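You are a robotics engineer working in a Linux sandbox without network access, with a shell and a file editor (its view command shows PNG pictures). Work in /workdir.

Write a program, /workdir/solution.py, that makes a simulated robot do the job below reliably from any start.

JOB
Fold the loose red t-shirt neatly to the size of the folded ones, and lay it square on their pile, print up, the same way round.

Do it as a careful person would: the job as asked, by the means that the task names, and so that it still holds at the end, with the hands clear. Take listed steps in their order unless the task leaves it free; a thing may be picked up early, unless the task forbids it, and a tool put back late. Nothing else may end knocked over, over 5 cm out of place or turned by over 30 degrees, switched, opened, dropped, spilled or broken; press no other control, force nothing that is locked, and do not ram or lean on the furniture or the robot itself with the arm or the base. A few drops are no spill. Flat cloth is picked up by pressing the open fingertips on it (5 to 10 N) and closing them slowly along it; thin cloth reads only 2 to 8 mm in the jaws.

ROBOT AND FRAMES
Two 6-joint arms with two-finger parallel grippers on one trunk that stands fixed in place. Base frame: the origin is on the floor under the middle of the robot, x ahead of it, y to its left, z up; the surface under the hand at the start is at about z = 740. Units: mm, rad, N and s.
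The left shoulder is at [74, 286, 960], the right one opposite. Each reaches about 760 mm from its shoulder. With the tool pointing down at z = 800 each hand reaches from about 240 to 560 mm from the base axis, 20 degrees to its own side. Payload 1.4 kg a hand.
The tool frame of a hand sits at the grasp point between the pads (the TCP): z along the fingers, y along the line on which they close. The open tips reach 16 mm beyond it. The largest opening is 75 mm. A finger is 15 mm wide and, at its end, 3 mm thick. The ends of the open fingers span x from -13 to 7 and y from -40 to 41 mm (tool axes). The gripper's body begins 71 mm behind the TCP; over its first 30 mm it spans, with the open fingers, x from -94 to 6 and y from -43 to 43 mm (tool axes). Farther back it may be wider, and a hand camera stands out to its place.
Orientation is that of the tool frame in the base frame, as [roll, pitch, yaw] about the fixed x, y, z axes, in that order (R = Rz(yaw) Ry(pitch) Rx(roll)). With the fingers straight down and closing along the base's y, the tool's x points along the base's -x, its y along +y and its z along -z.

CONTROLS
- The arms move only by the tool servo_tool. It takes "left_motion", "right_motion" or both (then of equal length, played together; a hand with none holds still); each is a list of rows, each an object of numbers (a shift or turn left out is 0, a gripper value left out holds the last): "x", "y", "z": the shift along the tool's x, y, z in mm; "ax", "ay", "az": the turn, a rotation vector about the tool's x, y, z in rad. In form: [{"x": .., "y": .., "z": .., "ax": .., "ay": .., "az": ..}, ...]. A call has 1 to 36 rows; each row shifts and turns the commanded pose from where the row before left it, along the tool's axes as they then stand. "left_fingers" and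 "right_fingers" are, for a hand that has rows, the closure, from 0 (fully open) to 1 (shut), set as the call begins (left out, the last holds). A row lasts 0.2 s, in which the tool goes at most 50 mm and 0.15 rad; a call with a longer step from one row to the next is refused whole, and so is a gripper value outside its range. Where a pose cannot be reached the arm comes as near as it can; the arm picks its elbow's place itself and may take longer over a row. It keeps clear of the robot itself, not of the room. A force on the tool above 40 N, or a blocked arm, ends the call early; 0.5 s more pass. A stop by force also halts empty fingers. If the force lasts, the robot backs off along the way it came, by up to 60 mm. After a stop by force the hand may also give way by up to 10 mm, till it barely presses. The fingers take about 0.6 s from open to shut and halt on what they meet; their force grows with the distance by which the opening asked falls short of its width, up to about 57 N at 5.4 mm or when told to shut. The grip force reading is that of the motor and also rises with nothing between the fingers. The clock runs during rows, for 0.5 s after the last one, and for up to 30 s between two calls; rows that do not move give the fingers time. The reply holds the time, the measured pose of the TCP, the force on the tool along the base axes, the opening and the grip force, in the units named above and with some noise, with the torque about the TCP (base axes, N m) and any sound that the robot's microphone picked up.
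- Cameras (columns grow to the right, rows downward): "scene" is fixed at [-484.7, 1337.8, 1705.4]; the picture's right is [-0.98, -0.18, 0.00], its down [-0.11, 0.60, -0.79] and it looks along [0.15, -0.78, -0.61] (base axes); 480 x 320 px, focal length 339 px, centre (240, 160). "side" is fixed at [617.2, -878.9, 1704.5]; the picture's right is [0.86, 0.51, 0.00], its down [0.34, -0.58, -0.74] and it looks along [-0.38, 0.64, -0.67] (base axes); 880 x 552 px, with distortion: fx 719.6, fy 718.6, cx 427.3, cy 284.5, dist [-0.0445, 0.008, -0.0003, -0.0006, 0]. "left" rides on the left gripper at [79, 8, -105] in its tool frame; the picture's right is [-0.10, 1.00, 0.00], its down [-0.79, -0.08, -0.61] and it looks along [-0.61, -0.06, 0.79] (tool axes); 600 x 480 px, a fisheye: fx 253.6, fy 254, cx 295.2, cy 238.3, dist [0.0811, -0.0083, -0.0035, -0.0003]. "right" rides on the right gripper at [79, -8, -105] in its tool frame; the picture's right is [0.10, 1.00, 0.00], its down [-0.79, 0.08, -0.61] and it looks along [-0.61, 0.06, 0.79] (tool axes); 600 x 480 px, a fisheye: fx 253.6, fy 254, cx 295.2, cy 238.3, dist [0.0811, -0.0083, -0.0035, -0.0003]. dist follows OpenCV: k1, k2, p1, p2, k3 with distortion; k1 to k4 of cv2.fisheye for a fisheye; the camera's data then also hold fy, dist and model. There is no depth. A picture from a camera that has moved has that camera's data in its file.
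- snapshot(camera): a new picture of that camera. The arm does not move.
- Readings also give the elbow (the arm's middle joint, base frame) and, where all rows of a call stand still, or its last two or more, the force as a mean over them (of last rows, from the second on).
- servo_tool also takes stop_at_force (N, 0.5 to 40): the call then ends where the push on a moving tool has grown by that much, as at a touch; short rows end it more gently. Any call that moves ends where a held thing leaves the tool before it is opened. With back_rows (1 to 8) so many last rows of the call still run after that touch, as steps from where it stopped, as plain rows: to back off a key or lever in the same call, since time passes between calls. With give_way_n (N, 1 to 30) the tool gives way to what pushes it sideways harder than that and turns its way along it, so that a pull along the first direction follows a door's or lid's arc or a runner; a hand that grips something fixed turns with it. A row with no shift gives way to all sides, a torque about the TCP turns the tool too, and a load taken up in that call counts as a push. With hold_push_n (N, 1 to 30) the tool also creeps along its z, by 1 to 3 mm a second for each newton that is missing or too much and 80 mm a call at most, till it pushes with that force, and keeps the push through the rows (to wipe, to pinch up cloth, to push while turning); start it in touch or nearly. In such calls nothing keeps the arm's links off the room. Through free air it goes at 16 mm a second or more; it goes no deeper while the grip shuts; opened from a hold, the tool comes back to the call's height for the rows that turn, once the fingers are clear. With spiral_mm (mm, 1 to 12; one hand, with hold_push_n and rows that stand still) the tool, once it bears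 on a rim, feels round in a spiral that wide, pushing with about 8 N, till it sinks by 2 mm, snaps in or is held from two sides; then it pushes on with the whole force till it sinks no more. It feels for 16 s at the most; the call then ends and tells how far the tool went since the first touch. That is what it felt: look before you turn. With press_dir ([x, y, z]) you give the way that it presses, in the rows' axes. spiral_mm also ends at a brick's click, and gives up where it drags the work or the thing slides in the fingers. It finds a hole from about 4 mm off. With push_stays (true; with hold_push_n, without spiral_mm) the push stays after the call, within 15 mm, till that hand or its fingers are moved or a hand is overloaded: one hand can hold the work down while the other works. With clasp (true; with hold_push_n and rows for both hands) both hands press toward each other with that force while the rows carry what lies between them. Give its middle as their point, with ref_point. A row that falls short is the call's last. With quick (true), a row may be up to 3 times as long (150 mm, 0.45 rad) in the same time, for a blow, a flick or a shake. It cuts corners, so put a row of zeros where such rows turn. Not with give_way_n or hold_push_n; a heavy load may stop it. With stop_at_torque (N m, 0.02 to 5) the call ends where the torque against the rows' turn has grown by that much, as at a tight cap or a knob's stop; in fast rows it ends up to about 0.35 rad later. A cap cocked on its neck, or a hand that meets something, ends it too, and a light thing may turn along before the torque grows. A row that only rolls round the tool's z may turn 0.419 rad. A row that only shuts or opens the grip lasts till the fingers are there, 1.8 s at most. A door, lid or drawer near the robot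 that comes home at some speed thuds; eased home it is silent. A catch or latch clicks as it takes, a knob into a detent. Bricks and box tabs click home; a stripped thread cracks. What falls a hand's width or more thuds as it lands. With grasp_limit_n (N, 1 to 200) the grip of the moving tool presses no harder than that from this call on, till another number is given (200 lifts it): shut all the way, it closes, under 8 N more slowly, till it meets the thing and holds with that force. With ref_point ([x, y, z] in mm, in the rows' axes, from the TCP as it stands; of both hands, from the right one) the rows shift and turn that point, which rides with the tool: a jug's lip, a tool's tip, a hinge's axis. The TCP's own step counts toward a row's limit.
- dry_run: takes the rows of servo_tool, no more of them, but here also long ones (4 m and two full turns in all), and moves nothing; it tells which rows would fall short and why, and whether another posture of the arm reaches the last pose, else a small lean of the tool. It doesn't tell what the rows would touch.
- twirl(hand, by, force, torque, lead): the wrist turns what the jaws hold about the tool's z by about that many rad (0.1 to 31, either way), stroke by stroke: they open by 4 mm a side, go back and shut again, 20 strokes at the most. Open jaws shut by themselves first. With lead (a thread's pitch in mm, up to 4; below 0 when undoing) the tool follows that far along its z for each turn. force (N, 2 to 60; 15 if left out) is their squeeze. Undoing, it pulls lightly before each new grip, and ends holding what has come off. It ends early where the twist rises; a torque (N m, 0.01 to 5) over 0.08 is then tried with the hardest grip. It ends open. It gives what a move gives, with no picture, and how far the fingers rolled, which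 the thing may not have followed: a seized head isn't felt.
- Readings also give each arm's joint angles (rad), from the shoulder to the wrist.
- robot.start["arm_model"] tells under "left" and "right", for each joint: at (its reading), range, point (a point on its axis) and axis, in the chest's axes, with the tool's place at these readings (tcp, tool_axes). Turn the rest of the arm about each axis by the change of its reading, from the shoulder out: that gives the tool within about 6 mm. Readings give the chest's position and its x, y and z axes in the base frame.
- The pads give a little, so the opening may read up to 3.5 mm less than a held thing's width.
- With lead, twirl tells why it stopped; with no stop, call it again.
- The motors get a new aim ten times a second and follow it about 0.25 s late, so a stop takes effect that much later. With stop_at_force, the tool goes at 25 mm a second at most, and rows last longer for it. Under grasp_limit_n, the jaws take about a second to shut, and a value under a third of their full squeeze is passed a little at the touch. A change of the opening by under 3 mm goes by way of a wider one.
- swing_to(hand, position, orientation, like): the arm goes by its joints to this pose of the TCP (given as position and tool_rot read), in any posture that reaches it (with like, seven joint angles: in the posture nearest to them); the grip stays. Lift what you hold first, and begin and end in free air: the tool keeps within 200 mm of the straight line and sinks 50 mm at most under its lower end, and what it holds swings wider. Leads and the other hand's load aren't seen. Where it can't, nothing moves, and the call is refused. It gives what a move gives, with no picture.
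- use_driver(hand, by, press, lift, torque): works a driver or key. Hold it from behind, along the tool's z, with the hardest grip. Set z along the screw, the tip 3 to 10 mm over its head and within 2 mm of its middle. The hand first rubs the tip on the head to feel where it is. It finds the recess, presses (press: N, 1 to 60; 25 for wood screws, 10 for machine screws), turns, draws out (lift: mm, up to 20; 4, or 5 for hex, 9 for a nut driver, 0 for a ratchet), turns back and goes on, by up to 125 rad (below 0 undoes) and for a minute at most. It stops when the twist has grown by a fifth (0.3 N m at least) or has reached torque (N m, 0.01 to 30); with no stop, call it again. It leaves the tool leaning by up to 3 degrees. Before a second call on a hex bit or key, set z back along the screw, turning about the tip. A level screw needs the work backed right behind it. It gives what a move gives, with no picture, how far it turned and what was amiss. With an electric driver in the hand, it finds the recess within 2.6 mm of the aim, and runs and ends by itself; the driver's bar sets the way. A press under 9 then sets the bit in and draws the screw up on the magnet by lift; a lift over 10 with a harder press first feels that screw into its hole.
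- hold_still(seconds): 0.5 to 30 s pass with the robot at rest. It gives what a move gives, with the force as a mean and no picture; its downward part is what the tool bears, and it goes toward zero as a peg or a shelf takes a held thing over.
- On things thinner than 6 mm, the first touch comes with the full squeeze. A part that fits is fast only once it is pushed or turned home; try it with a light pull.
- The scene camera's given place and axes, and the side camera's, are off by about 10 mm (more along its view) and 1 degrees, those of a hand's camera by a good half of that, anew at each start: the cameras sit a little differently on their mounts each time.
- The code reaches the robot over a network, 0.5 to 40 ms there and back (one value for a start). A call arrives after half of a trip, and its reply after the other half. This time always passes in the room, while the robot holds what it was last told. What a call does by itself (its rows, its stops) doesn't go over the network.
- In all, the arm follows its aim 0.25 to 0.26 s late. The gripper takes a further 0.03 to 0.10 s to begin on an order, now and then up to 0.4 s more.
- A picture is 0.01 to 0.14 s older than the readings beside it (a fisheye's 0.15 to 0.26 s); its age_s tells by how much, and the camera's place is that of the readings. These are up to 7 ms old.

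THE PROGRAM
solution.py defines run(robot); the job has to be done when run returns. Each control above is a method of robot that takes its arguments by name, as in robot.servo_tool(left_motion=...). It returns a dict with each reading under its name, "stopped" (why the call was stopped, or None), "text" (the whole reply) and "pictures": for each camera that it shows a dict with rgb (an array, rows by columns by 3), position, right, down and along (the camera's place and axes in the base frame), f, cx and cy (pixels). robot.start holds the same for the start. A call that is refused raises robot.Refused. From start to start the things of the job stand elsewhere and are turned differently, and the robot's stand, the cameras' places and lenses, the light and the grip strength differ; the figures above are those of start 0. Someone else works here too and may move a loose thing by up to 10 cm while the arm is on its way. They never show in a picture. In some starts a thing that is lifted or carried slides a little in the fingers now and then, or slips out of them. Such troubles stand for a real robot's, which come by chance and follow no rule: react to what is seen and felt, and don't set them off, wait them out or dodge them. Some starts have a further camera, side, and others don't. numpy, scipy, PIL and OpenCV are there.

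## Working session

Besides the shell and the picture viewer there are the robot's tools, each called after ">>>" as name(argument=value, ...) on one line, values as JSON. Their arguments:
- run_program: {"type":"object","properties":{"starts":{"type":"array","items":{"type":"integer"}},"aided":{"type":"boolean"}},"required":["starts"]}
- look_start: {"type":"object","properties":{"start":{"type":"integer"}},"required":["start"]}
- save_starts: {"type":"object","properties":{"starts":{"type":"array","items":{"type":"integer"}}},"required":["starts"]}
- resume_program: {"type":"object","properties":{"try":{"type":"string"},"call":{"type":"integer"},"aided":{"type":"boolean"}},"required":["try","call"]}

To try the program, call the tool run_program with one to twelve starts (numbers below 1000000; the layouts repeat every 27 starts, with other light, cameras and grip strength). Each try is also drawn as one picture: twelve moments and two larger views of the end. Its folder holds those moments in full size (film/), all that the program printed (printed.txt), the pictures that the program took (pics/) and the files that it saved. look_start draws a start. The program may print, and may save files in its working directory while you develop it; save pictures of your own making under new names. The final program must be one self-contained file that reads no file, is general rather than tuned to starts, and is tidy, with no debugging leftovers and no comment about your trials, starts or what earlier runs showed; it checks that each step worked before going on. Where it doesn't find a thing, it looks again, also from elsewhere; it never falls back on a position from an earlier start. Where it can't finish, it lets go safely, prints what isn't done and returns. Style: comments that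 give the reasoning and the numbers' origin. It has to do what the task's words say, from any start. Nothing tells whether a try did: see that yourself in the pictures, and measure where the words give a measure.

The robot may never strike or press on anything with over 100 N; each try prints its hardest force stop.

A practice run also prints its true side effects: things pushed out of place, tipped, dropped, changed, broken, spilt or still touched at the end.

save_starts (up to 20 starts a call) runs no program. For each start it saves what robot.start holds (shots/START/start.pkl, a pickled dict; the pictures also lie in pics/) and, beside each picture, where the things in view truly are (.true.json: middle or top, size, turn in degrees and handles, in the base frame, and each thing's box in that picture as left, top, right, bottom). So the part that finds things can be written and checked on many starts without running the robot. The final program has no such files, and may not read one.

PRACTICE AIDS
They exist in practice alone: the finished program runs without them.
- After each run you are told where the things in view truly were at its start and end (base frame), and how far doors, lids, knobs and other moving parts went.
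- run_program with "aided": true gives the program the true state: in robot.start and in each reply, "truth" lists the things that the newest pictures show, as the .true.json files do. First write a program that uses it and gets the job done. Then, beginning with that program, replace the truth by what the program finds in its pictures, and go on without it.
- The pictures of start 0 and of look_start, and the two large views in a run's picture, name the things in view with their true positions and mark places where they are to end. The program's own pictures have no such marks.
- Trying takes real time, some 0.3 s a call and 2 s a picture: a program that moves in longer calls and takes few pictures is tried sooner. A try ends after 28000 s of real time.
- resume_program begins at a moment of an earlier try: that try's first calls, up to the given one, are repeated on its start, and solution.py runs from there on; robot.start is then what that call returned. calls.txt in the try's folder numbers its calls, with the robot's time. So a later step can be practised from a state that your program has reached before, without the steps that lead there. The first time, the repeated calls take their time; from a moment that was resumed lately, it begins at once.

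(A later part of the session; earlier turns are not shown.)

```bash
cd /workdir && grep -B7 -A10 TROUBLE runs/046_start20/trace.txt | cut -c1-260; echo; grep -B7 -A8 TROUBLE runs/046_start15/trace.txt | cut -c1-300; echo; sed -n '/== first_fold/,$p' runs/046_start23/trace.txt | cut -c1-200 | head -70
```

```text
 73 t= 84.4 r= 688 take_hem.pinch.pinch.touch.settle | l n1 [287 115  15] off[ 8 -1  6] F[0 0 1] g45.6 
 74 t= 86.5 r= 718 take_hem.pinch.pinch.touch.stay.stay | l n8 [287 114   0] off[ 8 -2 -9] F[0 0 5] g45.6 
 75 t= 89.2 r= 758 take_hem.pinch.pinch.stay.stay | l n1 [286 113  -1] off[ 7 -3 -9] F[ 1 -1  7] g5.2 
 76 t= 90.0 r= 773 take_hem.pinch.pinch.lift_off | l n1 [284 116   8] off[ 5 -1 -3] F[ 2  0 -1] g5.2 
  -- turn_over after call 76
 77 t= 90.9 r= 788 turn_over | l n2 [281 119  55] off[-2  1 -5] F[0 0 0] g5.2 | r n2 [ 498 -186   47] off[-11   2 -11] F[ 0  0 -1] g3.2 
 78 t= 94.2 r= 845 turn_over | l n13 [234 183 343] off[  9  -6 -27] F[-1 -1  0] g4.8 | r n13 [ 259 -182  347] off[ 34   8 -22] F[-1  0  1] g3.2 stopped in row 13 (right hand): the force on the tool passed its limit at 40 N (the readings are from after the stop
    TROUBLE a move was cut short: stopped in row 13 (right hand): the force on the tool passed its limit at 40 N (the readings are from after the stop); the commanded pose is now the measured one
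 79 t= 98.4 r= 905 turn_over | l n18 [609 186  20] off[-1 -4  7] F[ 2 -1 -1] g4.8 | r n18 [ 611 -188   19] off[1 1 7] F[-3 -1  1] g3.2 
 80 t= 99.1 r= 918 turn_over.settle | l n1 [613 188  14] off[ 2 -5 11] F[-2  0  0] g4.8 | r n1 [ 613 -188   10] off[3 3 8] F[2 2 1] g3.2 
 81 t=100.1 r= 932 turn_over.stay.stay | l n1 [612 189  11] off[ 1 -4  9] F[0 0 0] g26.0 | r n1 [ 614 -189    9] off[5 2 8] F[-1  1  4] g26.4 
 82 t=102.4 r= 949 turn_over.see.look_from.travel | l n9 [385 223 296] off[ 5  2 -3] F[1 0 0] g26.0 | r n9 [ 385 -220  294] off[ 5  0 -4] F[ 1 -1  1] g26.4 
    fit_shirt@turn_over  [ 543. -208.] -93.7 708.0
    side picture, call 85
    {'level': 5.5, 'shirt': ([543.0, -208.0], -93.7), 'pile': ([511.0, -404.0], -0.3), 'size': [215.5, 182.1], 'free': [-311.0, 359.0], 'front': 198.0, 'back': 802.0}
    TRUTH ('own_corners', [[448.0, 178.0, 742.0], [568.0, 210.0, 756.0], [472.0, -128.0, 749.0], [302.0, -106.0, 741.0]]) ('neck', [534.0, -205.0, 742.0]) ('top_z', 768.0) ('corners', [[302.0, -106.0, 741.0], [620.0, -204.0, 750.0], [625.0, 215.0, 752.0], [432
== second_fold after call 85
    fit_shirt@second_fold  [ 543. -208.] -93.8 702.0

    {'level': 5.5, 'pile': ([358.0, -417.0], 6.5), 'size': [214.2, 181.0], 'free': [-313.0, 357.2], 'front': 198.0, 'back': 800.0}
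    TRUTH ('own_corners', [[222.0, 193.0, 756.0], [421.0, -70.0, 749.0], [567.0, -205.0, 743.0], [500.0, 79.0, 749.0]]) ('neck', [630.0, 55.0, 742.0]) ('top_z', 759.0) ('corners', [[334.0, -139.0, 752.0], [558.0, -213.0, 743.0], [599.0, 173.0, 746.0], [213.0, 187.0, 755.0]])
== first_fold after call 38
  -- bring_near after call 38
    find_shirt@bring_near  [502. 181.] 76.2 516.0
    fit_shirt@bring_near  [508. 182.] 74.8 252.0
 39 t= 44.5 r= 118 bring_near.slide.approach.travel | l n25 [325  40 125] off[ 4 90 51] F[-1  1  0] g16.6 | r n25 [573 -21 111] off[-45 -89  34] F[-2 -1 -1] g15.6  left hand out of reach, approached as far as the arm can: row 22 (row 22: the arm would meet the other arm; short by 24.0 mm and 0.035 r
    TROUBLE a move was cut short: out of reach
 40 t= 45.6 r= 120 let_go | l n3 [328  34  74] off[ 2 -6  4] F[ 1 -1  2] g16.6 
 41 t= 46.6 r= 121 let_go.stay.stay | l n1 [327  34  74] off[ 2 -6  4] F[1 0 0] g30.5 
 42 t= 47.5 r= 122 let_go | r n2 [579 -17  77] off[5 3 8] F[1 1 1] g15.6 
 43 t= 48.5 r= 123 let_go.stay.stay | r n1 [579 -18  77] off[5 3 7] F[0 0 1] g29.5 
 44 t= 49.6 r= 124 let_go | l n3 [326 102 127] off[ 0 -8 -4] F[ 2 -2  0] g30.5 
 45 t= 50.8 r= 127 let_go | r n3 [578 -86 125] off[ 4  5 -4] F[2 2 1] g29.5 
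 46 t= 53.7 r= 130 see.look_from.travel | l n11 [378 216 299] off[-2 -4 -1] F[-1  0 -1] g30.5 | r n11 [ 382 -217  291] off[ 2  3 -9] F[ 0  1 -1] g29.5 
  -- bring_near after call 48

== first_fold after call 38
  -- bring_near after call 38
    find_shirt@bring_near  [ 759. -108.] -4.9 531.0
    fit_shirt@bring_near  [ 763. -108.] -7.2 516.0
 39 t= 42.9 r= 115 bring_near.slide.approach.travel | l n20 [510  51  80] off[4 4 5] F[-3  2 -1] g15.6 | r n20 [ 667 -232   79] off[0 0 5] F[-2 -1  0] g15.6 
    drift@approach [506.   47.5] [-3.3 -7.5]
    drift@approach [ 667.1 -232. ] [ 0.6 -6.6]
 42 t= 45.3 r= 122 bring_near.slide.touch.travel | l n6 [512  48  28] off[ 6  0 11] F[0 1 0] g15.6 | r n6 [ 667 -233   24] off[-1 -1  7] F[1 0 0] g15.6 
 43 t= 46.0 r= 126 bring_near.slide.touch.settle | l n1 [504  50   9] off[3 3 4] F[2 0 0] g15.6 | r n1 [ 668 -232   17] off[ 0 -1  9] F[-1  0  0] g15.6 
 44 t= 46.8 r= 133 bring_near.slide.touch.settle | l n1 [504  49  11] off[2 4 3] F[-2  2  0] g15.6 | r n1 [ 669 -232   16] off[ 2 -1 11] F[1 0 0] g15.6 
 45 t= 48.9 r= 176 bring_near.slide.touch.stay.stay | l n8 [509  46   3] off[ 6  1 -5] F[-2  1  3] g15.6 | r n8 [ 677 -231    7] off[10  0  2] F[-2 -2  2] g15.6 
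 46 t= 50.2 r= 229 bring_near.slide.wipe | l n3 [523  53   3] off[ 4 -8 -6] F[-5  2  4] g15.6 | r n3 [ 658 -235    6] off[29  5  0] F[0 0 5] g15.6 
 47 t= 51.6 r= 279 bring_near.slide.wipe | l n4 [559  76   3] off[  1 -11  -5] F[ 0 -1  4] g15.6 | r n4 [ 581 -245    2] off[28  3 -4] F[-1  0  3] g15.6 
 48 t= 53.1 r= 310 bring_near.slide.wipe | l n4 [607  84   6] off[  4 -10  -2] F[-3  1  2] g15.6 | r n4 [ 505 -229    1] off[28 -2 -4] F[ 2 -2  6] g15.6 
 49 t= 54.0 r= 327 bring_near.slide.lift_off | l n2 [598  91   9] off[ -4  -3 -21] F[0 0 0] g15.6 | r n2 [ 480 -230   10] off[  5  -3 -15] F[ 0  0 -1] g15.6 
 50 t= 56.5 r= 345 bring_near.slide.see.look_from.travel | l n9 [391 224 302] off[11  4  2] F[0 0 0] g15.6 | r n9 [ 384 -217  302] off[4 3 3] F[-2  0 -2] g15.6 
    fit_shirt@bring_near  [ 663. -217.] -54.9 336.0
  -- take_shoulder after call 52
    fit_shirt@take_shoulder  [ 648. -219.] -54.3 375.0
 53 t= 59.6 r= 353 take_shoulder.pinch.approach.travel | r n9 [ 554 -240   86] off[ 2  7 11] F[-2  0  0] g29.6 
    drift@approach [ 552.  -247.6] [ 4.7 -4.5]
 55 t= 61.0 r= 358 take_shoulder.pinch.pinch.touch.travel | r n2 [ 564 -245   34] off[ 7  7 17] F[1 1 2] g29.6 
 56 t= 61.8 r= 359 take_shoulder.pinch.pinch.touch.settle | r n1 [ 555 -252   11] off[ 5  6 12] F[1 0 0] g29.6 
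 57 t= 63.9 r= 384 take_shoulder.pinch.pinch.touch.stay.stay | r n8 [ 556 -252    0] off[6 6 1] F[-1  2  5] g29.6 
 58 t= 66.7 r= 445 take_shoulder.pinch.pinch.stay.stay | r n1 [ 559 -253    0] off[8 5 1] F[-3  0  6] g3.4 
 59 t= 67.4 r= 459 take_shoulder.pinch.pinch.lift_off | r n1 [ 557 -254    1] off[  7   4 -11] F[0 0 2] g3.4 
  -- open_hem after call 59
 60 t= 68.8 r= 477 open_hem | r n3 [ 551 -252   28] off[-6  1  0] F[-4 -1  1] g3.4 
 61 t= 72.3 r= 525 open_hem.touch.travel | l n15 [ 599 -110   29] off[ 7  5 12] F[-4  2  0] g29.6 
 62 t= 73.1 r= 536 open_hem.touch.settle | l n1 [ 598 -117   28] off[12  2 24] F[ 2 -1  1] g29.6 
 63 t= 73.8 r= 548 open_hem.touch.settle | l n1 [ 596 -117   14] off[14  1 22] F[ 3 -2  1] g29.6 
 64 t= 74.5 r= 562 open_hem.touch.settle | l n1 [ 596 -117   14] off[17  0 22] F[ 1 -2  2] g29.6 
 65 t= 76.7 r= 596 open_hem.touch.stay.stay | l n8 [ 598 -119   13] off[20 -2 21] F[-5  4  2] g29.6 
 66 t= 79.2 r= 646 open_hem.wipe | l n9 [479 -52   6] off[ 48 -34  16] F[ 3 -5  5] g29.6 
 67 t= 82.0 r= 718 open_hem.wipe | l n11 [283 100   5] off[ 27 -14  17] F[0 0 0] g29.6 
 68 t= 82.9 r= 728 open_hem.lift_off | l n2 [274 110  39] off[18 -6  4] F[1 0 0] g29.6 
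 69 t= 84.6 r= 751 open_hem | l n6 [441  26 236] off[ 2 -2  6] F[-2  2 -2] g29.6 | r n6 [ 550 -254    7] off[-7 -2 -5] F[2 0 1] g3.4 
    fit_shirt@open_hem  [ 459. -304.] -96.9 162.0
 71 t= 86.7 r= 785 open_hem | r n5 [ 549 -252   19] off[-8  0 -9] F[2 1 0] g3.4 
 72 t= 89.6 r= 826 open_hem.touch.travel | l n12 [352 104  25] off[ 4 -2  8] F[0 0 1] g29.6 
 73 t= 90.4 r= 838 open_hem.touch.settle | l n1 [348 106  15] off[ 4 -2  8] F[ 1 -1  0] g29.6 
 74 t= 92.5 r= 867 open_hem.touch.stay.stay | l n8 [348 105   4] off[ 4 -3 -3] F[-1  0  4] g29.6 
 75 t= 93.8 r= 886 open_hem.wipe | l n4 [373 127   5] off[ 7 -7 -1] F[ 0 -1  1] g29.6 
 76 t= 94.8 r= 903 open_hem.wipe | l n2 [395 150   3] off[  9 -13  -3] F[ 0 -2  3] g29.6 
 77 t= 95.7 r= 917 open_hem.lift_off | l n2 [386 164  33] off[1 1 0] F[1 0 0] g29.6 
 78 t= 98.5 r= 952 open_hem | l n11 [658  33 236] off[ 1 -2  6] F[-3  2  0] g29.6 | r n11 [ 552 -253   14] off[-4 -1  2] F[-4  0  0] g3.4 
    fit_shirt@open_hem  [ 657. -298.] -96.9 0.0
 80 t=100.5 r= 977 open_hem | r n5 [ 548 -252   19] off[-8  0 -9] F[2 0 0] g3.4 
 81 t=102.9 r= 999 open_hem.touch.travel | l n9 [394 -80  27] off[ 5 -3 10] F[0 0 1] g29.6 
 82 t=103.6 r=1005 open_hem.touch.settle | l n1 [389 -75  10] off[4 0 5] F[-1  1  0] g29.6 
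 83 t=104.3 r=1014 open_hem.touch.settle | l n1 [388 -75  10] off[4 1 2] F[-2  1  0] g29.6 
 84 t=106.4 r=1038 open_hem.touch.stay.stay | l n8 [388 -76   7] off[ 3  0 -1] F[-2  2  4] g29.6 
 85 t=108.6 r=1074 open_hem.wipe | l n8 [490  20   8] off[  3 -21   0] F[-1 -2  1] g29.6 
 86 t=110.9 r=1123 open_hem.wipe | l n9 [585 178   3] off[-2 -6 -4] F[-2  0  2] g29.6 
 87 t=111.8 r=1135 open_hem.lift_off | l n2 [577 182  27] off[-9 -2 -6] F[-1  0 -1] g29.6 
 88 t=114.2 r=1165 open_hem | l n9 [669  37 244] off[11  2 14] F[-3  3 -1] g29.6 | r n9 [ 553 -253   14] off[-3 -1  2] F[-3  1  0] g3.0 
    fit_shirt@open_hem  [ 576. -279.] -111.0 117.0
    TROUBLE the hem does not open
 90 t=115.4 r=1180 let_go.stay.stay | l n1 [669  37 245] off[11  2 15] F[-3  2 -1] g29.6 
 91 t=116.1 r=1187 let_go | r n1 [ 554 -252   14] off[-3  0  2] F[-2 -1  0] g3.0 
 92 t=117.0 r=1196 let_go.stay.stay | r n1 [ 554 -253   13] off[-3 -1  1] F[-1  0  0] g30.0 
 93 t=118.0 r=1207 let_go | l n2 [664 103 228] off[ 7 -2 -1] F[1 0 0] g29.6 
 94 t=119.4 r=1219 let_go | r n4 [ 547 -323  117] off[ -9   0 -13] F[-2  0 -1] g30.0 
 95 t=121.8 r=1222 see.look_from.travel | l n9 [392 217 310] off[12 -3 10] F[1 1 1] g29.6 | r n9 [ 380 -223  298] off[ 0 -3 -2] F[2 0 1] g30.0 
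  -- bring_near after call 97
    find_shirt@bring_near  [665. -57.] 351.8 300.0
    TROUBLE the shirt does not lie spread out with its print up
 98 t=123.2 r=1227 let_go.stay.stay | l n1 [392 217 309] off[12 -3 10] F[2 0 1] g29.6 
 99 t=123.9 r=1228 let_go.stay.stay | r n1 [ 379 -222  297] off[-1 -2 -3] F[ 1 -1  2] g30.0 
100 t=124.8 r=1229 let_go | r n2 [ 378 -290  296] off[-2  0 -3] F[ 0 -1  1] g30.0 
```

```bash
cd /workdir; ls dev; wc -l dev/p*.py; cat dev/final.sh; cat dev/p0_base.py
```

```text
ab.py
aid.py
ba.py
c1.py
cf.sh
crop.py
cross.py
dbg.py
e1.py
e2.py
e3.py
e4.py
e5.py
e6.py
e7.py
fake.py
fake2.py
fin.py
final.sh
fit.py
fit1.py
flap.py
geo.py
head.py
lay.py
ld.py
lib0.py
m1.py
mk.py
old
osheet.py
p0_base.py
p1_view.py
p2_motion.py
p3_shapes.py
p4_job.py
p5_run.py
pats.py
pile.py
pnp.pkl
pnp.py
row.sh
sheet.py
show.py
sides.py
sidesq.py
sum.sh
tags.py
tanch.py
tbrown.py
tcal.py
tcol.py
tcorner.py
tfit.py
tfront.py
them.py
tlen.py
tlow.py
top.py
tover.py
tpat.py
tpath.py
tplate.py
tprint.py
tr.py
treach.py
trk.py
tsurvey.py
tsurvey2.py
ttrail.py
ttrans.py
var.py
  172 dev/p0_base.py
  288 dev/p1_view.py
  181 dev/p2_motion.py
  139 dev/p3_shapes.py
  488 dev/p4_job.py
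   16 dev/p5_run.py
   12 dev/pats.py
    6 dev/pile.py
   70 dev/pnp.py
 1372 total
#!/bin/bash
cd /workdir; cat dev/p0_base.py dev/p1_view.py dev/p2_motion.py dev/p3_shapes.py dev/p4_job.py dev/p5_run.py > solution.py; python3 -m pyflakes solution.py 2>/dev/null; wc -l solution.py
"""Fold the loose t-shirt and lay it on the pile of folded ones.

The shirt lies print up, and has to end with its sides folded behind and print and collar on top:
  1. Both hands take it along the line of its right crease, lift it and lay it down on its face.
     The right side falls in behind, and a folded-over sleeve falls open.
  2. They fold the other side in by its cuff and hem.
  3. They turn the strip collar first to the robot, and roll the shoulders over onto the hem.
  4. The right hand draws the packet onto the pile by a corner.
Everything is measured with the hand cameras, which are first calibrated on the shirt itself.
Lengths are in mm; angles are in degrees, except for joint angles and rotation vectors.
"""
import time
from contextlib import contextmanager, suppress

import cv2
import numpy as np
from scipy.spatial import ConvexHull, cKDTree
from scipy.spatial.transform import Rotation

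HANDS = ("left", "right")
SIDE = {"left": 1.0, "right": -1.0}     # sign of each arm's y
TABLE = 740.0                           # height of the table top
TIP = np.array([-3.0, 0.0, 16.0])       # middle between the ends of the fingers, in tool axes
OPEN = 75.0                             # largest opening of the jaws
UP = np.array([0.0, 0.0, 1.0])


# ---------------------------------------------------------------- geometry

def turn(vector):
    return cv2.Rodrigues(np.asarray(vector, float))[0]


def turn_of(R):
    return Rotation.from_matrix(R).as_rotvec()


def unit(v):
    v = np.asarray(v, float)
    return v / np.maximum(np.linalg.norm(v, axis=-1, keepdims=True), 1e-9)


def heading(degrees):
    return np.array([np.cos(np.radians(degrees)), np.sin(np.radians(degrees))])


def bearing(v):
    return float(np.degrees(np.arctan2(v[1], v[0])))


def wrap(degrees):
    return (degrees + 180.0) % 360.0 - 180.0


def at(xy, height):
    return np.array([xy[0], xy[1], TABLE + height], float)


def down(yaw=0.0, tilt=0.0):
    """Fingers down and closing across the yaw; tilt swings their ends toward the yaw."""
    return turn(UP * np.radians(yaw)) @ turn([0, -np.radians(tilt), 0]) @ np.diag([-1.0, 1.0, -1.0])


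def lean(R, toward, degrees):
    """R with the fingers' ends swung toward a level direction."""
    return turn(np.cross(unit([toward[0], toward[1], 0.0]), UP) * np.radians(degrees)) @ R


def blend(a, b, t):
    """The pose a share t of the way from a to b."""
    return a[0] + (b[0] - a[0]) * t, a[1] @ turn(turn_of(a[1].T @ b[1]) * t)


class Frame:
    """Level axes: u along the angle, v to its left."""

    def __init__(self, origin, angle):
        self.origin, self.angle = np.array(origin, float), float(angle)
        self.u, self.v = heading(angle), heading(angle + 90)

    def __call__(self, u, v):
        return self.origin + np.multiply.outer(u, self.u) + np.multiply.outer(v, self.v)

    def local(self, points):
        return (np.asarray(points)[..., :2] - self.origin) @ np.array([self.u, self.v]).T


# ---------------------------------------------------------------- the arms' geometry

class Arm:
    """One arm's kinematics, with the errors of its joint readings and of its camera's mount."""

    # Expected size of the errors: six joint zeros (rad), sag of the three pitch joints
    # (rad per N m), turn (rad) and shift (mm) of the camera on the hand, shift (mm) of the whole arm.
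    SPREAD = np.r_[[0.008] * 3, [0.04] * 3, [0.002] * 3, [0.012] * 3, [4.0] * 3, [8.0] * 3]

    def __init__(self, model, chest):
        self.used = used = [i for i, axis in enumerate(model["axis"]) if np.any(axis)]
        self.q0 = np.array(model["at"])[used]
        self.axis = unit(np.array(model["axis"])[used])
        self.point = P = np.array(model["point"])[used] + chest
        self.range = np.array(model["range"])[used]
        self.tcp, self.R0 = np.array(model["tcp"]) + chest, np.array(model["tool_axes"]).T
        self.base = P[0, :2]
        wrist = P[5] + self.axis[5] * ((P[4] - P[5]) @ self.axis[5])    # where the last two axes meet
        self.wrist = self.R0.T @ (wrist - self.tcp)
        self.links = [np.linalg.norm(P[1, :2] - self.base), np.linalg.norm(P[2] - P[1]),
                      np.linalg.norm(P[3] - P[2]), np.linalg.norm(wrist - P[3])]
        self.bend0 = self.q0[3] - self.posture(self.tcp, self.R0)[1]
        self.error = np.zeros(len(self.SPREAD))
        self.table_blue = 0.05          # how blue the table looks to this hand's camera; its pictures raise it

    def chain(self, q):
        """TCP, tool axes, and every joint's point and axis at these angles."""
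        R, t, points, axes = np.eye(3), np.zeros(3), [], []
        for axis, point, angle in zip(self.axis, self.point, q - self.q0):
            points.append(R @ point + t)
            axes.append(R @ axis)
            step = turn(axis * angle)
            t, R = t + R @ (point - step @ point), R @ step
        return R @ self.tcp + t, R @ self.R0, np.array(points), np.array(axes)

    def angles(self, tcp, R, q):
        """The joint angles near q that give this pose."""
        for _ in range(12):
            p, Q, points, axes = self.chain(q)
            miss = np.r_[tcp - p, 200 * turn_of(R @ Q.T)]
            if np.abs(miss).max() < 0.5:
                break
            J = np.vstack([np.cross(axes, p - points).T, 200 * axes.T])
            q = q + np.clip(np.linalg.solve(J.T @ J + 20 * np.eye(6), J.T @ miss), -0.5, 0.5)
        return q

    def correction(self, q, error=None):
        """Shift of the TCP and turn of the hand from where they are read to where they are."""
        error = self.error if error is None else error
        p, R, points, axes = self.chain(q)
        # Rough masses (kg) of upper arm, forearm, wrist and hand; the fitted sag takes up their scale.
        masses = ((0.7, (points[1] + points[2]) / 2), (0.8, (points[2] + points[3]) / 2), (0.4, points[4]), (0.8, points[5]))
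        torque = [sum(np.cross(c - points[j], -UP) @ axes[j] * m * 0.0098 for m, c in masses[j - 1:]) for j in (1, 2, 3)]
        p2, R2 = self.chain(q + error[:6] + np.r_[0, error[6:9] * torque, 0, 0])[:2]
        return p2 - p + error[15:], R2 @ R.T

    def posture(self, tcp, R):
        """Shoulder-to-wrist span, wrist bend and hand roll that this pose asks for."""
        offset, upper, fore, last = self.links
        c = tcp + R @ self.wrist
        out = np.append(unit(c[:2] - self.base), 0.0)
        pitch = np.arctan2(R[:, 2] @ out, -R[2, 2])
        r = np.linalg.norm(c[:2] - self.base) - offset - last * np.sin(pitch)
        h = c[2] + last * np.cos(pitch) - self.point[1, 2]
        span = np.hypot(r, h)
        rise = np.arctan2(h, r) - np.arccos(np.clip((fore**2 + span**2 - upper**2) / (2 * fore * span), -1, 1))
        hinge = out * np.cos(pitch) + UP * np.sin(pitch)
        return span, rise - pitch, np.arctan2(hinge @ R[:, 1], -hinge @ R[:, 0])

    def lean_needed(self, tip, R):
        """Least outward lean (degrees) that keeps the elbow and the wrist off their limits."""
        for degrees in range(0, 80, 2):
            Q = lean(R, tip[:2] - self.base, degrees)
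            span, bend, _ = self.posture(tip - Q @ TIP, Q)
            if span < self.links[1] + self.links[2] - 12 and abs(bend + self.bend0) < self.range[3, 1] - 0.05:
                return degrees
        return 80

    def within_roll(self, tip, R):
        """R, rolled back by as much as it would take the last joint past its limit."""
        limit = self.range[5, 1] - 0.08
        for _ in range(2):      # the wrist lies off the tool's axis, so rolling shifts it a little
            roll = self.posture(tip - R @ TIP, R)[2]
            R = R @ turn(UP * (np.clip(roll, -limit, limit) - roll))
        return R
```

```bash
cd /workdir; cat dev/p4_job.py
```

```text
# ---------------------------------------------------------------- the job

# Places to look from, for the left hand and mirrored for the right: fingertips' x, y, z, yaw, tilt.
SURVEY = (335, 290, 1085, -42, 30)
CLOSER = (380, 220, 1040, -50, 22)
WIDER = (350, 420, 1085, -10, 25)
# High and low, near and far and turned both ways, so that each joint's error shows.
CALIBRATION = ((290, 150, 980, 0, 0), (380, 150, 880, -5, 0), (540, 150, 850, -75, 0), (300, 170, 830, -85, 0),
               (430, 170, 860, 40, 0), (400, 140, 820, -30, 0), (470, 190, 1020, -30, 20), CLOSER, SURVEY)
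STRIP, PACKET = 12.0, 20.0      # heights at which the outline is seen after the long folds and after the cross fold
PILE = 42.0         # height of the pile: two folded shirts of 21 mm
RIM = 4.0           # the rounded rim makes the pile look so much smaller all round than it is
TOLERANCE = 25.0    # how far the job lets the shirt's size and edges differ from the pile's


class Job:
    def __init__(self, robot):
        self.hands = Hands(robot)
        self.patch, self.level = None, CLOTH    # the shirt's outline as last seen, and the height it is seen at
        self.shirt = self.strip = None          # its frame as a spread shirt, and as a strip after the long folds
        self.width = None                       # of the strip
        self.grips = {}                         # where the hands have taken it for the first fold
        self.pile = self.size = None            # frame (u toward the collar), length and width of the folded ones
        self.free = None                        # the span in y of the free table
        self.front = self.back = None           # the x of its edges
        self.report = ""

    # ---- looking

    def look_from(self, place):
        x, y, z, yaw, tilt = place
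        self.hands.travel({hand: (np.array([x, y * SIDE[hand], z]), down(yaw * SIDE[hand], tilt)) for hand in HANDS})
        return self.hands.look()

    def look_down(self, centre):
        """Two pictures of the right hand from either side of a spot, its camera 0.33 m over the pile."""
        hands, views = self.hands, []
        outward = bearing(centre - hands.arms["right"].base)
        for yaw in (outward + 65, outward - 65):
            hands.travel({"right": (at(centre + 20 * heading(yaw), 255), down(yaw))}, gap=OPEN)
            views += hands.look(["right"])
        return views

    def see(self, near):
        """Find the shirt's outline from above, looking from more places while part of it is out of view."""
        views = []
        for place in (CLOSER, SURVEY, WIDER):
            views += self.look_from(place)
            # It covers at least half a folded shirt's area, and lies to the right of the tape gun.
            found = [patch for patch in patches(views, self.level) if patch.area > 20000 and patch.centre[1] < self.free[1]]
            if found:
                self.patch = max(found, key=lambda patch: patch.depth(near))
                # Near the wall, the cloth itself hides the table behind it.
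                if (self.patch.seen | (self.patch.points[:, 0] > self.back - 30)).mean() > 0.8:
                    return
        raise Trouble("the shirt is not wholly to be seen")

    def survey(self):
        """Calibrate arms and cameras on the shirt, and find what stands round it."""
        hands, views = self.hands, []
        for place in (SURVEY,) + CALIBRATION:
            views += self.look_from(place)
        before, after = patches(views[:2]), patches(views[-2:])
        if not before or not after or np.linalg.norm(before[0].centre - after[0].centre) > 12:
            raise Trouble("the shirt is not to be seen lying still")
        sides = ConvexHull(before[0].points).equations
        misfits = calibrate(views, hands.arms, lambda p, margin: (p @ sides[:, :2].T + sides[:, 2]).max(1) < margin + 20)
        for hand in HANDS:
            hands.adopt(hand, hands.sent[hand])
        if np.median(misfits) > 1.5:
            raise Trouble("the pictures of the shirt do not agree")
        views = views[-4:] + self.look_from(WIDER)
        self.front, self.back = table_span(views)
        if self.front > 300 or self.back < self.front + 500:    # the folds need this much depth within reach
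            raise Trouble("the table is not wholly to be seen")
        shirt, *others = patches(views)
        # Of the other red things with table round them, the pile stands on the right and the tape gun on the left.
        others = sorted((patch for patch in others if patch.seen.mean() > 0.2), key=lambda patch: -patch.seen.sum())
        right = [patch for patch in others if patch.centre[1] < shirt.centre[1]]
        left = [patch for patch in others if patch.centre[1] > shirt.centre[1] and patch.centre[0] < self.front + 450]
        if not right:
            raise Trouble("the pile is not to be seen")
        # The gun's roll of tape stands out 20 mm beyond its red handle.
        self.free = right[0].points[:, 1].max(), min([patch.points[:, 1].min() - 20 for patch in left] + [480])
        self.find_pile(np.array([right[0].centre[0], self.free[0] - 110]))
        self.patch = shirt

    def find_pile(self, near):
        """Measure the pile from right above, where its height does not shift its outline."""
        for _ in range(3):
            patch = patch_near(self.look_down(near), near, PILE - 4)
            near, aside = patch.centre, np.linalg.norm(patch.centre - near)
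            if aside < 40 and patch.seen.mean() > 0.6:
                pile, size = packet_in(patch)
                if self.pile and np.abs(size - self.size).max() > TOLERANCE:
                    raise Trouble("the shirt lies partly on the pile")
                self.pile, self.size = pile, size
                return
        raise Trouble("the pile is not wholly to be seen")

    def middle(self, wanted, right, left):
        """The y nearest to the wanted one with so much free table to either side; the pile's side counts first."""
        return max(min(wanted, self.free[1] - left), self.free[0] + right)

    # ---- touching

    def approach(self, spots, gap, count, only=None):
        """Bring the hands over their spots and look again.

        Returns the spots, shifted with the outline near them, or only along a given direction."""
        self.hands.travel({hand: (at(xy, Hands.TRAVEL), R) for hand, (xy, R) in spots.items()}, gap)
        shifted = {}
        for view in self.hands.look(spots):
            xy, R = spots[view.hand]
            shift = drift(self.patch, patch_near([view], xy, self.level), xy, count)
            if shift is None or np.linalg.norm(shift) > 40:
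                raise Trouble("the shirt does not lie where it was seen")
            shifted[view.hand] = xy + (shift if only is None else only * (shift @ only)), R
        return shifted

    def pinch(self, spots, gap, force=5, only=None):
        """Pinch up the cloth. Returns where each hand took it, or None if one holds nothing."""
        spots = self.approach(spots, gap, 70, only)
        empty = self.hands.pinch(spots, gap, force, 0.5 * (self.level - CLOTH))
        return None if empty else {hand: xy for hand, (xy, R) in spots.items()}

    def held(self, hands):
        if not all(self.hands.holds(hand) for hand in hands):
            raise Trouble("the cloth slipped out of the fingers")

    def slide(self, start, goal, spots, pivot, yaws):
        """Press on spots (u, v) of the cloth and slide it from one frame to another: the table is slippery."""
        def track(t):
            frame = between(start, goal, t, pivot)
            return {hand: (frame(*spot), down(yaws[hand] + wrap(goal.angle - start.angle) * t)) for hand, spot in spots.items()}
        self.approach(track(0.0), 16, 150)
        self.hands.touch(track(0.0), 16, 3, self.level - CLOTH)
        self.hands.wipe(track, 3)
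        self.hands.lift_off(spots, 25)
        self.see(goal(*pivot))

    def let_go(self):
        """Lower what the hands hold till it lies, open them and draw them up."""
        hands = self.hands
        for hand in HANDS:
            x, y, z = hands.aim[hand][0]
            with suppress(Trouble):
                if hands.holds(hand):
                    hands.move({hand: [((x, y, min(z, TABLE + 70)), None)]}, step=25)
            with suppress(Trouble):
                hands.stay([hand], gap=30)
        places = {hand: hands.aim[hand][0] for hand in HANDS}
        for hand in sorted(HANDS, key=lambda hand: -places[hand][2]) * 2:       # twice, as one may be in the other's way
            if hand in places:
                x, y, z = places[hand]
                with suppress(Trouble):
                    hands.move({hand: [((x, y + aside * SIDE[hand], max(z, TABLE + up)), None) for aside, up in ((15, 70), (70, 130))]})
                    del places[hand]

    @contextmanager
    def carrying(self):
        """Where a carry is cut short, let go: the look after it tells whether the fold was made."""
        try:
            yield
        except Trouble as trouble:
            print("Letting go early: %s." % trouble)
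            self.let_go()

    # ---- first long fold

    def first_fold(self):
        self.bring_near()
        self.take_shoulder()
        self.open_hem()
        self.take_hem()
        self.turn_over()

    def bring_near(self):
        """Turn the collar toward the right hand, so that each hand reaches one end of the shirt's right side."""
        shoulder = 515 + max(0, self.front - 200), self.middle(-190, 75, 500)
        goal = Frame(Frame(shoulder, -55)(30, 100), -55)
        self.shirt, matched = find_shirt(self.patch)
        # Less than 480 of the outline's 1800 mm leaves the shirt's place in doubt.
        if matched < 480 or not len(self.patch.print):
            raise Trouble("the shirt does not lie spread out with its print up")
        for _ in range(3):
            self.shirt, matched = fit_shirt(self.patch, self.shirt, lambda u, v: (u > -300) & (v < 60), (40, 30, 20, 14, 10, 10))
            if matched < 250:
                raise Trouble("the shirt is crumpled")
            turned = wrap(goal.angle - self.shirt.angle)
            if abs(turned) < 9 and np.linalg.norm(self.shirt(-30, -100) - goal(-30, -100)) < 30:
                return
            # Spots far apart on a diagonal draw the cloth between them round instead of rucking it.
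            self.slide(self.shirt, goal, {"left": (-275, 122), "right": (-80, -135)}, (-210, 0),
                       {"left": -25 - turned / 2, "right": 25 - turned / 2})
            self.shirt = goal
        raise Trouble("the shirt does not slide into reach")

    def take_shoulder(self):
        """Pinch the right shoulder half the pile's width from the neck, where the crease is to begin."""
        top, _ = fit_shirt(self.patch, self.shirt, lambda u, v: (u > -100) & (v < 110), (25, 18, 12, 10))
        spot = top(-33, -self.size[1] / 2 - 4)      # 22 mm below the seam, so that the whole fingertips bear on cloth
        # The hand begins rolled far to the left, as it has to turn to the right with the shirt.
        self.grips = self.pinch({"right": (spot, self.hands.upright("right", spot, top.angle + 172))}, 30)
        if not self.grips:
            raise Trouble("the shoulder was not caught")

    def open_hem(self):
        """Wipe a folded-over corner of the hem open while the right hand holds the shirt by its shoulder."""
        hands, shoulder, R = self.hands, self.grips["right"], self.hands.aim["right"][1]
        for wipes in range(4):
            shirt, patch = self.shirt, self.patch
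            corner = shirt(HEM[0], -HEM[1])
            missing = -patch.depth(corner)
            if missing < 14 or (wipes > 1 and missing < 45):    # a small dog-ear falls open as the shirt hangs
                return
            if wipes == 3:
                raise Trouble("the hem does not open")
            if missing < 45:
                start = shirt(-300, -115)
            else:
                # The flap's tip is the corner's mirror image in the edge that cuts it off.
                u, v = shirt.local(patch.points).T
                inside = patch.seen & (u < -200) & (u > HEM[0] + 15) & (v > 25 - HEM[1]) & (v < 60)
                tip = mirrored(corner, line_through(patch.points[inside], bearing(patch.normals[inside].mean(0))))
                start = tip + 24 * shirt.u + 16 * shirt.v
            end = shirt(HEM[0] - 28, -122)
            way = unit(end - start)
            # The hands work 150 mm apart here, so they lean away from each other.
            hands.move({"right": [(at(shoulder, 28), lean(R, way, 32))]})

            def track(t):
                return {"left": (start + (end - start) * t, down(bearing(-way), 7 - 27 * min(1, 2 * t)))}
            hands.touch(track(0.0), 30, 2)
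            hands.wipe(track, 2, stops=(0.5, 1.0))
            hands.lift_off(["left"], 30)
            self.held(["right"])
            shirt = Frame(Frame(shoulder, shirt.angle)(33, 105), shirt.angle)
            hands.move({"left": [(at(shirt(-330, -40), 230), down(shirt.angle, 0))], "right": [(at(shoulder, 12), R)]})
            self.patch = patch_near(hands.look(["left"]), shirt(-300, -50), CLOTH)
            self.shirt, _ = fit_shirt(self.patch, shirt, lambda u, v: u < -230)

    def take_hem(self):
        """Pinch the hem where the crease is to end."""
        hands = self.hands
        hem = straight_edge(self.patch, self.shirt, np.array([-1.0, 0]), (-150, -50))
        side = straight_edge(self.patch, self.shirt, np.array([0, -1.0]), (-390, -250))
        # The pinch gathers 25 mm of the side's width, and the crease forms beyond that.
        crease = Frame(side(self.size[1] / 2 - HEM[1] + 25, 0), side.angle)
        # Front and back together read 3 mm and more in the jaws. The front alone would hang in pleats.
        for inset, least in ((26, 2.95), (32, 2.95), (38, 2.95), (30, 2.0)):
            spot = crossing(Frame(hem(-inset, 0), hem.angle), crease)
            grip = self.pinch({"left": (spot, hands.upright("left", spot, bearing(self.grips["right"] - spot)))}, 46, 6)
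            if grip and hands.reading["left_finger_gap"] > least:
                self.grips.update(grip)
                return
            hands.stay(["left"], gap=46)
        raise Trouble("the hem was not caught")

    def turn_over(self):
        """Lift the shirt by its crease till it hangs at the table's front, and draw it away onto its face."""
        hands, grips = self.hands, self.grips
        ridge = Frame((grips["left"] + grips["right"]) / 2, bearing(grips["right"] - grips["left"]))
        half = np.linalg.norm(grips["right"] - grips["left"]) / 2 + 4       # 4 mm more keep the crease taut
        y, near = self.middle(0, 260, 260), max(225, self.front + 15)
        far = near + 385
        yaws = {hand: bearing(-hands.aim[hand][1][:2, 0]) for hand in HANDS}

        def poses(*way):
            return {hand: [(at(Frame(middle, angle)(-SIDE[hand] * half, 0), height), down(yaws[hand] + angle - ridge.angle))
                           for middle, angle, height in way] for hand in HANDS}
        # From the crease to the far cuff the shirt measures 360 mm.
        lift = poses((ridge.origin - [30, 0], ridge.angle - 10, 170), ((near + 75, y), -78, 300), ((near, y), -90, 372))
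        # Sinking about as fast as it is drawn, the cloth lies down without sliding; the last stretch pulls it flat.
        lay = poses(((near + 30, y), -90, 342), ((near + 235, y), -90, 130), ((far - 35, y), -90, 22), ((far, y), -90, 14))
        hands.move(poses((ridge.origin, ridge.angle, 60)), step=30)
        self.held(HANDS)
        with self.carrying():
            with suppress(Trouble):     # however high it got, drawing it away is the flattest way to put it down
                hands.move(lift, step=35)
            hands.move(lay, step=30)
            hands.settle({hand: lay[hand][-1][0] - UP * 6 for hand in HANDS}, within=4)
            self.held(HANDS)
            hands.stay(HANDS, gap=26)
        self.shirt = Frame((far - 90, y - half - 28), -90)
        self.see(self.shirt(-210, 0))
        self.shirt, matched = fit_shirt(self.patch, self.shirt, lambda u, v: v < 80)
        if matched < 350 or len(self.patch.print) > 400:    # the open side's outline is 1050 mm long
            raise Trouble("the shirt did not come to lie flat on its face")

    # ---- second long fold

    def second_fold(self):
        """Fold the near side in by its cuff and hem corner, so that the collar lies midway between the creases."""
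        hands, patch = self.hands, self.patch
        self.shirt = shirt = fit_shirt(patch, self.shirt, lambda u, v: v < 80)[0]
        crease = straight_edge(patch, shirt, np.array([0, 1.0]), (-380, -50))
        collar, _ = fit_shirt(patch, shirt, lambda u, v: (u > -40) & (v < 75), (20, 12, 10))
        # The strip is made no wider than the pile: the two halves of the cross fold never quite coincide.
        width = np.clip(-2 * crease.local(collar.origin)[0], self.size[1] - 8, self.size[1] + 2)
        line = Frame(crease(-width, 0), crease.angle)
        sleeve, _ = fit_shirt(patch, shirt, lambda u, v: (u > -190) & (v < -150), (30, 20, 12, 10))
        side, _ = fit_shirt(patch, shirt, lambda u, v: (u < -260) & (v < 0), (30, 20, 12, 10))
        inward = {"right": unit(sleeve.v - 0.27 * sleeve.u), "left": side.v}
        # With 32 mm between them, one finger stands on the cloth and the other scoops its edge off the table.
        along = [side(HEM[0] + u, 4 - HEM[1]) for u in (17, 30, 45, 60)]    # farther from a corner that is turned under
        spots = {"right": sleeve(CUFF[0], -CUFF[1]) + 10 * inward["right"],
                 "left": next((spot for spot in along if patch.depth(spot) > -5), along[0])}
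        if min(patch.depth(spot) for spot in spots.values()) < -12:
            raise Trouble("the sleeve or the side does not lie open")
        spots = self.pinch({hand: (spot, hands.upright(hand, spot, bearing(inward[hand]) - 90 * SIDE[hand]))
                            for hand, spot in spots.items()}, 32)
        if not spots:
            raise Trouble("the side was not caught")
        # Each hand ends short of its spot's mirror image by the cloth that the fold and the pinch take up.
        short = {"left": 30, "right": 46}
        paths = {hand: arc(spots[hand], mirrored(spots[hand], line) - short[hand] * line.u, hands.aim[hand][1]) for hand in HANDS}
        with self.carrying():
            hands.follow(paths, step=28)
            hands.settle({hand: paths[hand][-1][0] for hand in HANDS}, within=4)
            self.held(HANDS)
            hands.stay(HANDS, gap=26)
            # The pinched edge still points back; the opened fingers stroke it over.
            hands.move({hand: [(hands.aim[hand][0] + np.r_[22 * crease.u, 2], None)] for hand in HANDS}, step=12)
        self.level = STRIP
        self.see(shirt(-210, 0))
        self.strip, (_, width) = rectangle(self.patch, shirt.angle)
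        if width > self.size[1] + 2 * TOLERANCE:
            self.level = CLOTH
            raise Trouble("the side did not stay folded in")

    # ---- cross fold

    def turn_strip(self):
        """Slide the strip round till its collar faces the robot: it then points the pile's way once folded."""
        for _ in range(3):
            self.strip, (length, self.width) = rectangle(self.patch, self.strip.angle)
            if length < -HEM[0] - 40:
                raise Trouble("the strip does not lie flat")
            goal = Frame((max(238, self.front + 15) + length / 2, self.middle(0, 260, 0)), 180)
            turned = wrap(goal.angle - self.strip.angle)
            if abs(turned) < 9 and np.linalg.norm(self.strip.origin - goal.origin) < 30:
                return
            # The right hand presses on the bare back below the collar, clear of the cuffs that could catch a finger.
            self.slide(self.strip, goal, {"left": (-130, -50), "right": (178, 0)}, (0, 0),
                       {"left": -80 - turned, "right": -25 - turned})
            self.strip = goal
        raise Trouble("the strip does not slide into reach")

    def take_corner(self, hand):
        """Pinch all layers at one end of the strip's shoulder line. Returns the spot."""
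        strip, points = self.strip, self.strip.local(self.patch.points)
        side = points[points[:, 0] > points[:, 0].max() - 80, 1] * -SIDE[hand]
        v = -SIDE[hand] * (np.percentile(side, 90) - 17)
        edge = points[np.abs(points[:, 1] - v) < 4, 0].max()
        # The left hand shades the end for the right one, whose close look therefore counts only sideways.
        # Close looks find that end some 5 mm farther out than the overview does.
        only, more, tilt = (None, 0, 0) if hand == "left" else (strip.v, 5, 12)
        for bite in (38, 43, 48):       # how far the inner finger reaches over the edge; the outer stands 7 mm off it
            spot = strip(edge + more - (bite - 7) / 2, v)
            if self.pinch({hand: (spot, lean(down(strip.angle + 90 * SIDE[hand], tilt), -strip.u, 6))}, bite + 7, 7, only):
                return spot
            self.hands.stay([hand], gap=30)
        raise Trouble("a shoulder was not caught")

    def cross_fold(self):
        """Roll the shoulders over onto the hem, which brings print and collar up."""
        self.turn_strip()
        hands, strip = self.hands, self.strip
        # Two upright hands do not fit side by side: the left one pinches first and leans far out of the way.
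        spots = {"left": self.take_corner("left")}
        hands.move({"left": [(at(spots["left"], 16), down(strip.angle + 90, 42))]})
        spots["right"] = self.take_corner("right")
        # The grips go twice the packet's length, less the cloth beyond them and in the fold.
        far = 2 * self.size[0] - 62
        middle = strip.local((spots["left"] + spots["right"]) / 2)[0]

        def pose(hand, gone, height, swing):
            u, v = strip.local(spots[hand])
            # The right hand takes more layers, which turns the lower half a little to the left: the upper half follows.
            share = gone / far
            xy = strip(middle - gone + (u - middle) * (1 - 2 * share) - 4 * share * SIDE[hand], v - 2 * SIDE[hand] - 5 * share)
            return at(xy, height), lean(down(strip.angle + 90 * SIDE[hand], 24), -strip.u, swing)
        hands.move({hand: [pose(hand, 5, 40, 5)] for hand in HANDS}, step=30)
        self.held(HANDS)
        with self.carrying():
            # A low roll leaves the lower half its weight on the table, so that it is not dragged along.
            hands.move({hand: [pose(hand, 75, 70, -10), pose(hand, 0.58 * far, 70, -20), pose(hand, far - 60, 62, -15)]
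                        for hand in HANDS}, step=30)
            # The arms trail their command at this reach; making that up beforehand lets both come down together.
            ends = {hand: pose(hand, far, 30, -15) for hand in HANDS}
            hands.move({hand: [(tip + hands.aim[hand][0] - hands.tip(hand), R)] for hand, (tip, R) in ends.items()}, step=25)
            self.held(HANDS)
            hands.stay(HANDS, gap=26)
            hands.move({hand: [(hands.aim[hand][0] + np.r_[-30 * strip.u, -14], None)] for hand in HANDS}, step=12)
        self.level = PACKET
        self.see(strip(-110, 0))
        # Seen aslant, raised shoulders make the packet look up to 40 mm larger than it is.
        if len(self.patch.print) < 400 or (packet_in(self.patch)[1] > self.size + 40 + TOLERANCE).any():
            self.level = STRIP
            raise Trouble("the shoulders did not stay folded over")

    # ---- onto the pile

    def put_on_pile(self):
        """Draw the packet onto the pile by the corner between its fold and its right side, which holds all layers."""
        self.find_pile(self.pile.origin)
        packet, _ = packet_in(self.patch)
        inward = unit(packet.u + packet.v)
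        spot = self.patch.farthest(-inward) + 11 * inward       # the outer finger stands 12 mm off the corner
        grip = self.pinch({"right": (spot, lean(down(bearing(inward) - 90), inward, 16))}, 46)
        if not grip:
            raise Trouble("the packet was not caught")
        # The inner finger stays on the cloth as the jaws shut, so the grip comes to lie inside the corner.
        start = Frame(grip["right"] + 16 * inward, packet.angle)
        goal = Frame(self.pile(22 - self.size[0] / 2, 27 - self.width / 2), self.pile.angle)
        frames = trailing(start, goal)
        steps = [np.linalg.norm(b.origin - a.origin) for a, b in zip(frames, frames[1:])]
        to_go = sum(steps) - np.r_[0, np.cumsum(steps)]
        # The cloth hangs 20 mm under the fingertips and the arm sags 15 mm. Held well over the pile,
        # the packet's underside is a ramp that slides up its rim instead of pushing it.
        heights = PILE + np.interp(to_go, (0, 25, 130, 330, 400), (18, 63, 68, 65, 30))
        path = [(at(frame.origin, z), lean(down(frame.angle - 45), frame.u + frame.v, 35)) for frame, z in zip(frames, heights)]
        self.lay_down(path, -unit(self.pile.u + self.pile.v))

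    def tug(self, packet, width):
        """Draw the packet onto the pile's middle line by the edge that falls short of the pile's."""
        hands, aside = self.hands, self.pile.local(packet.origin)[1]
        side, turned = -np.sign(aside), np.radians(wrap(packet.angle - self.pile.angle))
        # Pulled off its middle, a plate turns as it slides; the packet's radius of gyration is about 70 mm.
        u, v = np.clip(70**2 * turned / aside, -50, 40), side * (width / 2 - 16)    # the outer finger stands off the edge
        spot, outward = packet(u, v), side * packet.v
        R = hands.upright("right", spot, packet.angle)
        if hands.pinch({"right": (spot, lean(R, -outward, 6))}, 46, 5, PILE + 7):
            raise Trouble("the packet's side was not caught")
        # Pushed or drawn flat, the packet takes the pile along; with its side lifted it slides on it.
        way = Frame(hands.tip("right")[:2], self.pile.angle)
        self.lay_down([(at(way(share * turned * v, -share * (aside + turned * u)), PILE + z), lean(R, -outward, 25))
                       for share, z in ((0, 62), (0.5, 62), (1, 18))], outward)

    def lay_down(self, path, outward):
        """Draw the packet along a path that ends on the pile, and leave it there."""
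        hands = self.hands
        hands.move({"right": path[:1]}, step=20)
        self.held(["right"])
        hands.follow({"right": path[1:]}, step=18)
        self.held(["right"])
        hands.settle({"right": path[-1][0]}, within=3)
        hands.stay(["right"], gap=36)
        hands.move({"right": [(hands.aim["right"][0] + np.r_[25 * outward, 30], None)]})

    def square_up(self):
        """Measure from above how the shirt lies on the pile, and draw it into place where it overhangs."""
        for tugs in range(3):
            stack = patch_near(self.look_down(self.pile.origin), self.pile.origin, PILE + 12)
            packet, size = packet_in(stack)
            u, v = self.pile.local(stack.points).T
            left, right = (np.sort(side * v)[-4] - self.size[1] / 2 - RIM for side in (1, -1))
            # The packet is 8 mm wider than the strip was; what the stack has more than that is the pile showing.
            width = min(size[1], self.width + 8)
            packet = Frame(packet(0, np.sign(left - right) * (size[1] - width) / 2), packet.angle)
            if tugs == 2 or max(left, right) < 17 or abs(self.pile.local(packet.origin)[1]) < 5:
                break
            self.tug(packet, width)
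        beyond = max(left, right, np.sort(np.abs(u))[-4] - self.size[0] / 2 - RIM)
        turned = wrap(packet.angle - self.pile.angle)
        self.report = ("the shirt measures %.0f x %.0f mm on a pile of %.0f x %.0f mm, is turned by %.0f degrees "
                       "and reaches %.0f mm beyond the pile" % (*size, *(self.size + 2 * RIM), turned, max(beyond, 0)))
        if beyond > TOLERANCE or abs(turned) > 12 or np.abs(size - self.size - 2 * RIM).max() > TOLERANCE:
            raise Trouble(self.report)

    # ---- the whole

    def attempt(self, step, tries):
        """Do a step; where it does not work, let go, look again and begin it anew. Returns why it failed at first."""
        reasons = []
        while len(reasons) < tries:
            try:
                if reasons and self.patch:
                    self.see(self.patch.centre)
                step()
                return None
            except (Trouble, ValueError) as trouble:    # a fit fails where the outline lacks the part it needs
                reasons.append(trouble)
                self.let_go()
        return reasons[0]
```

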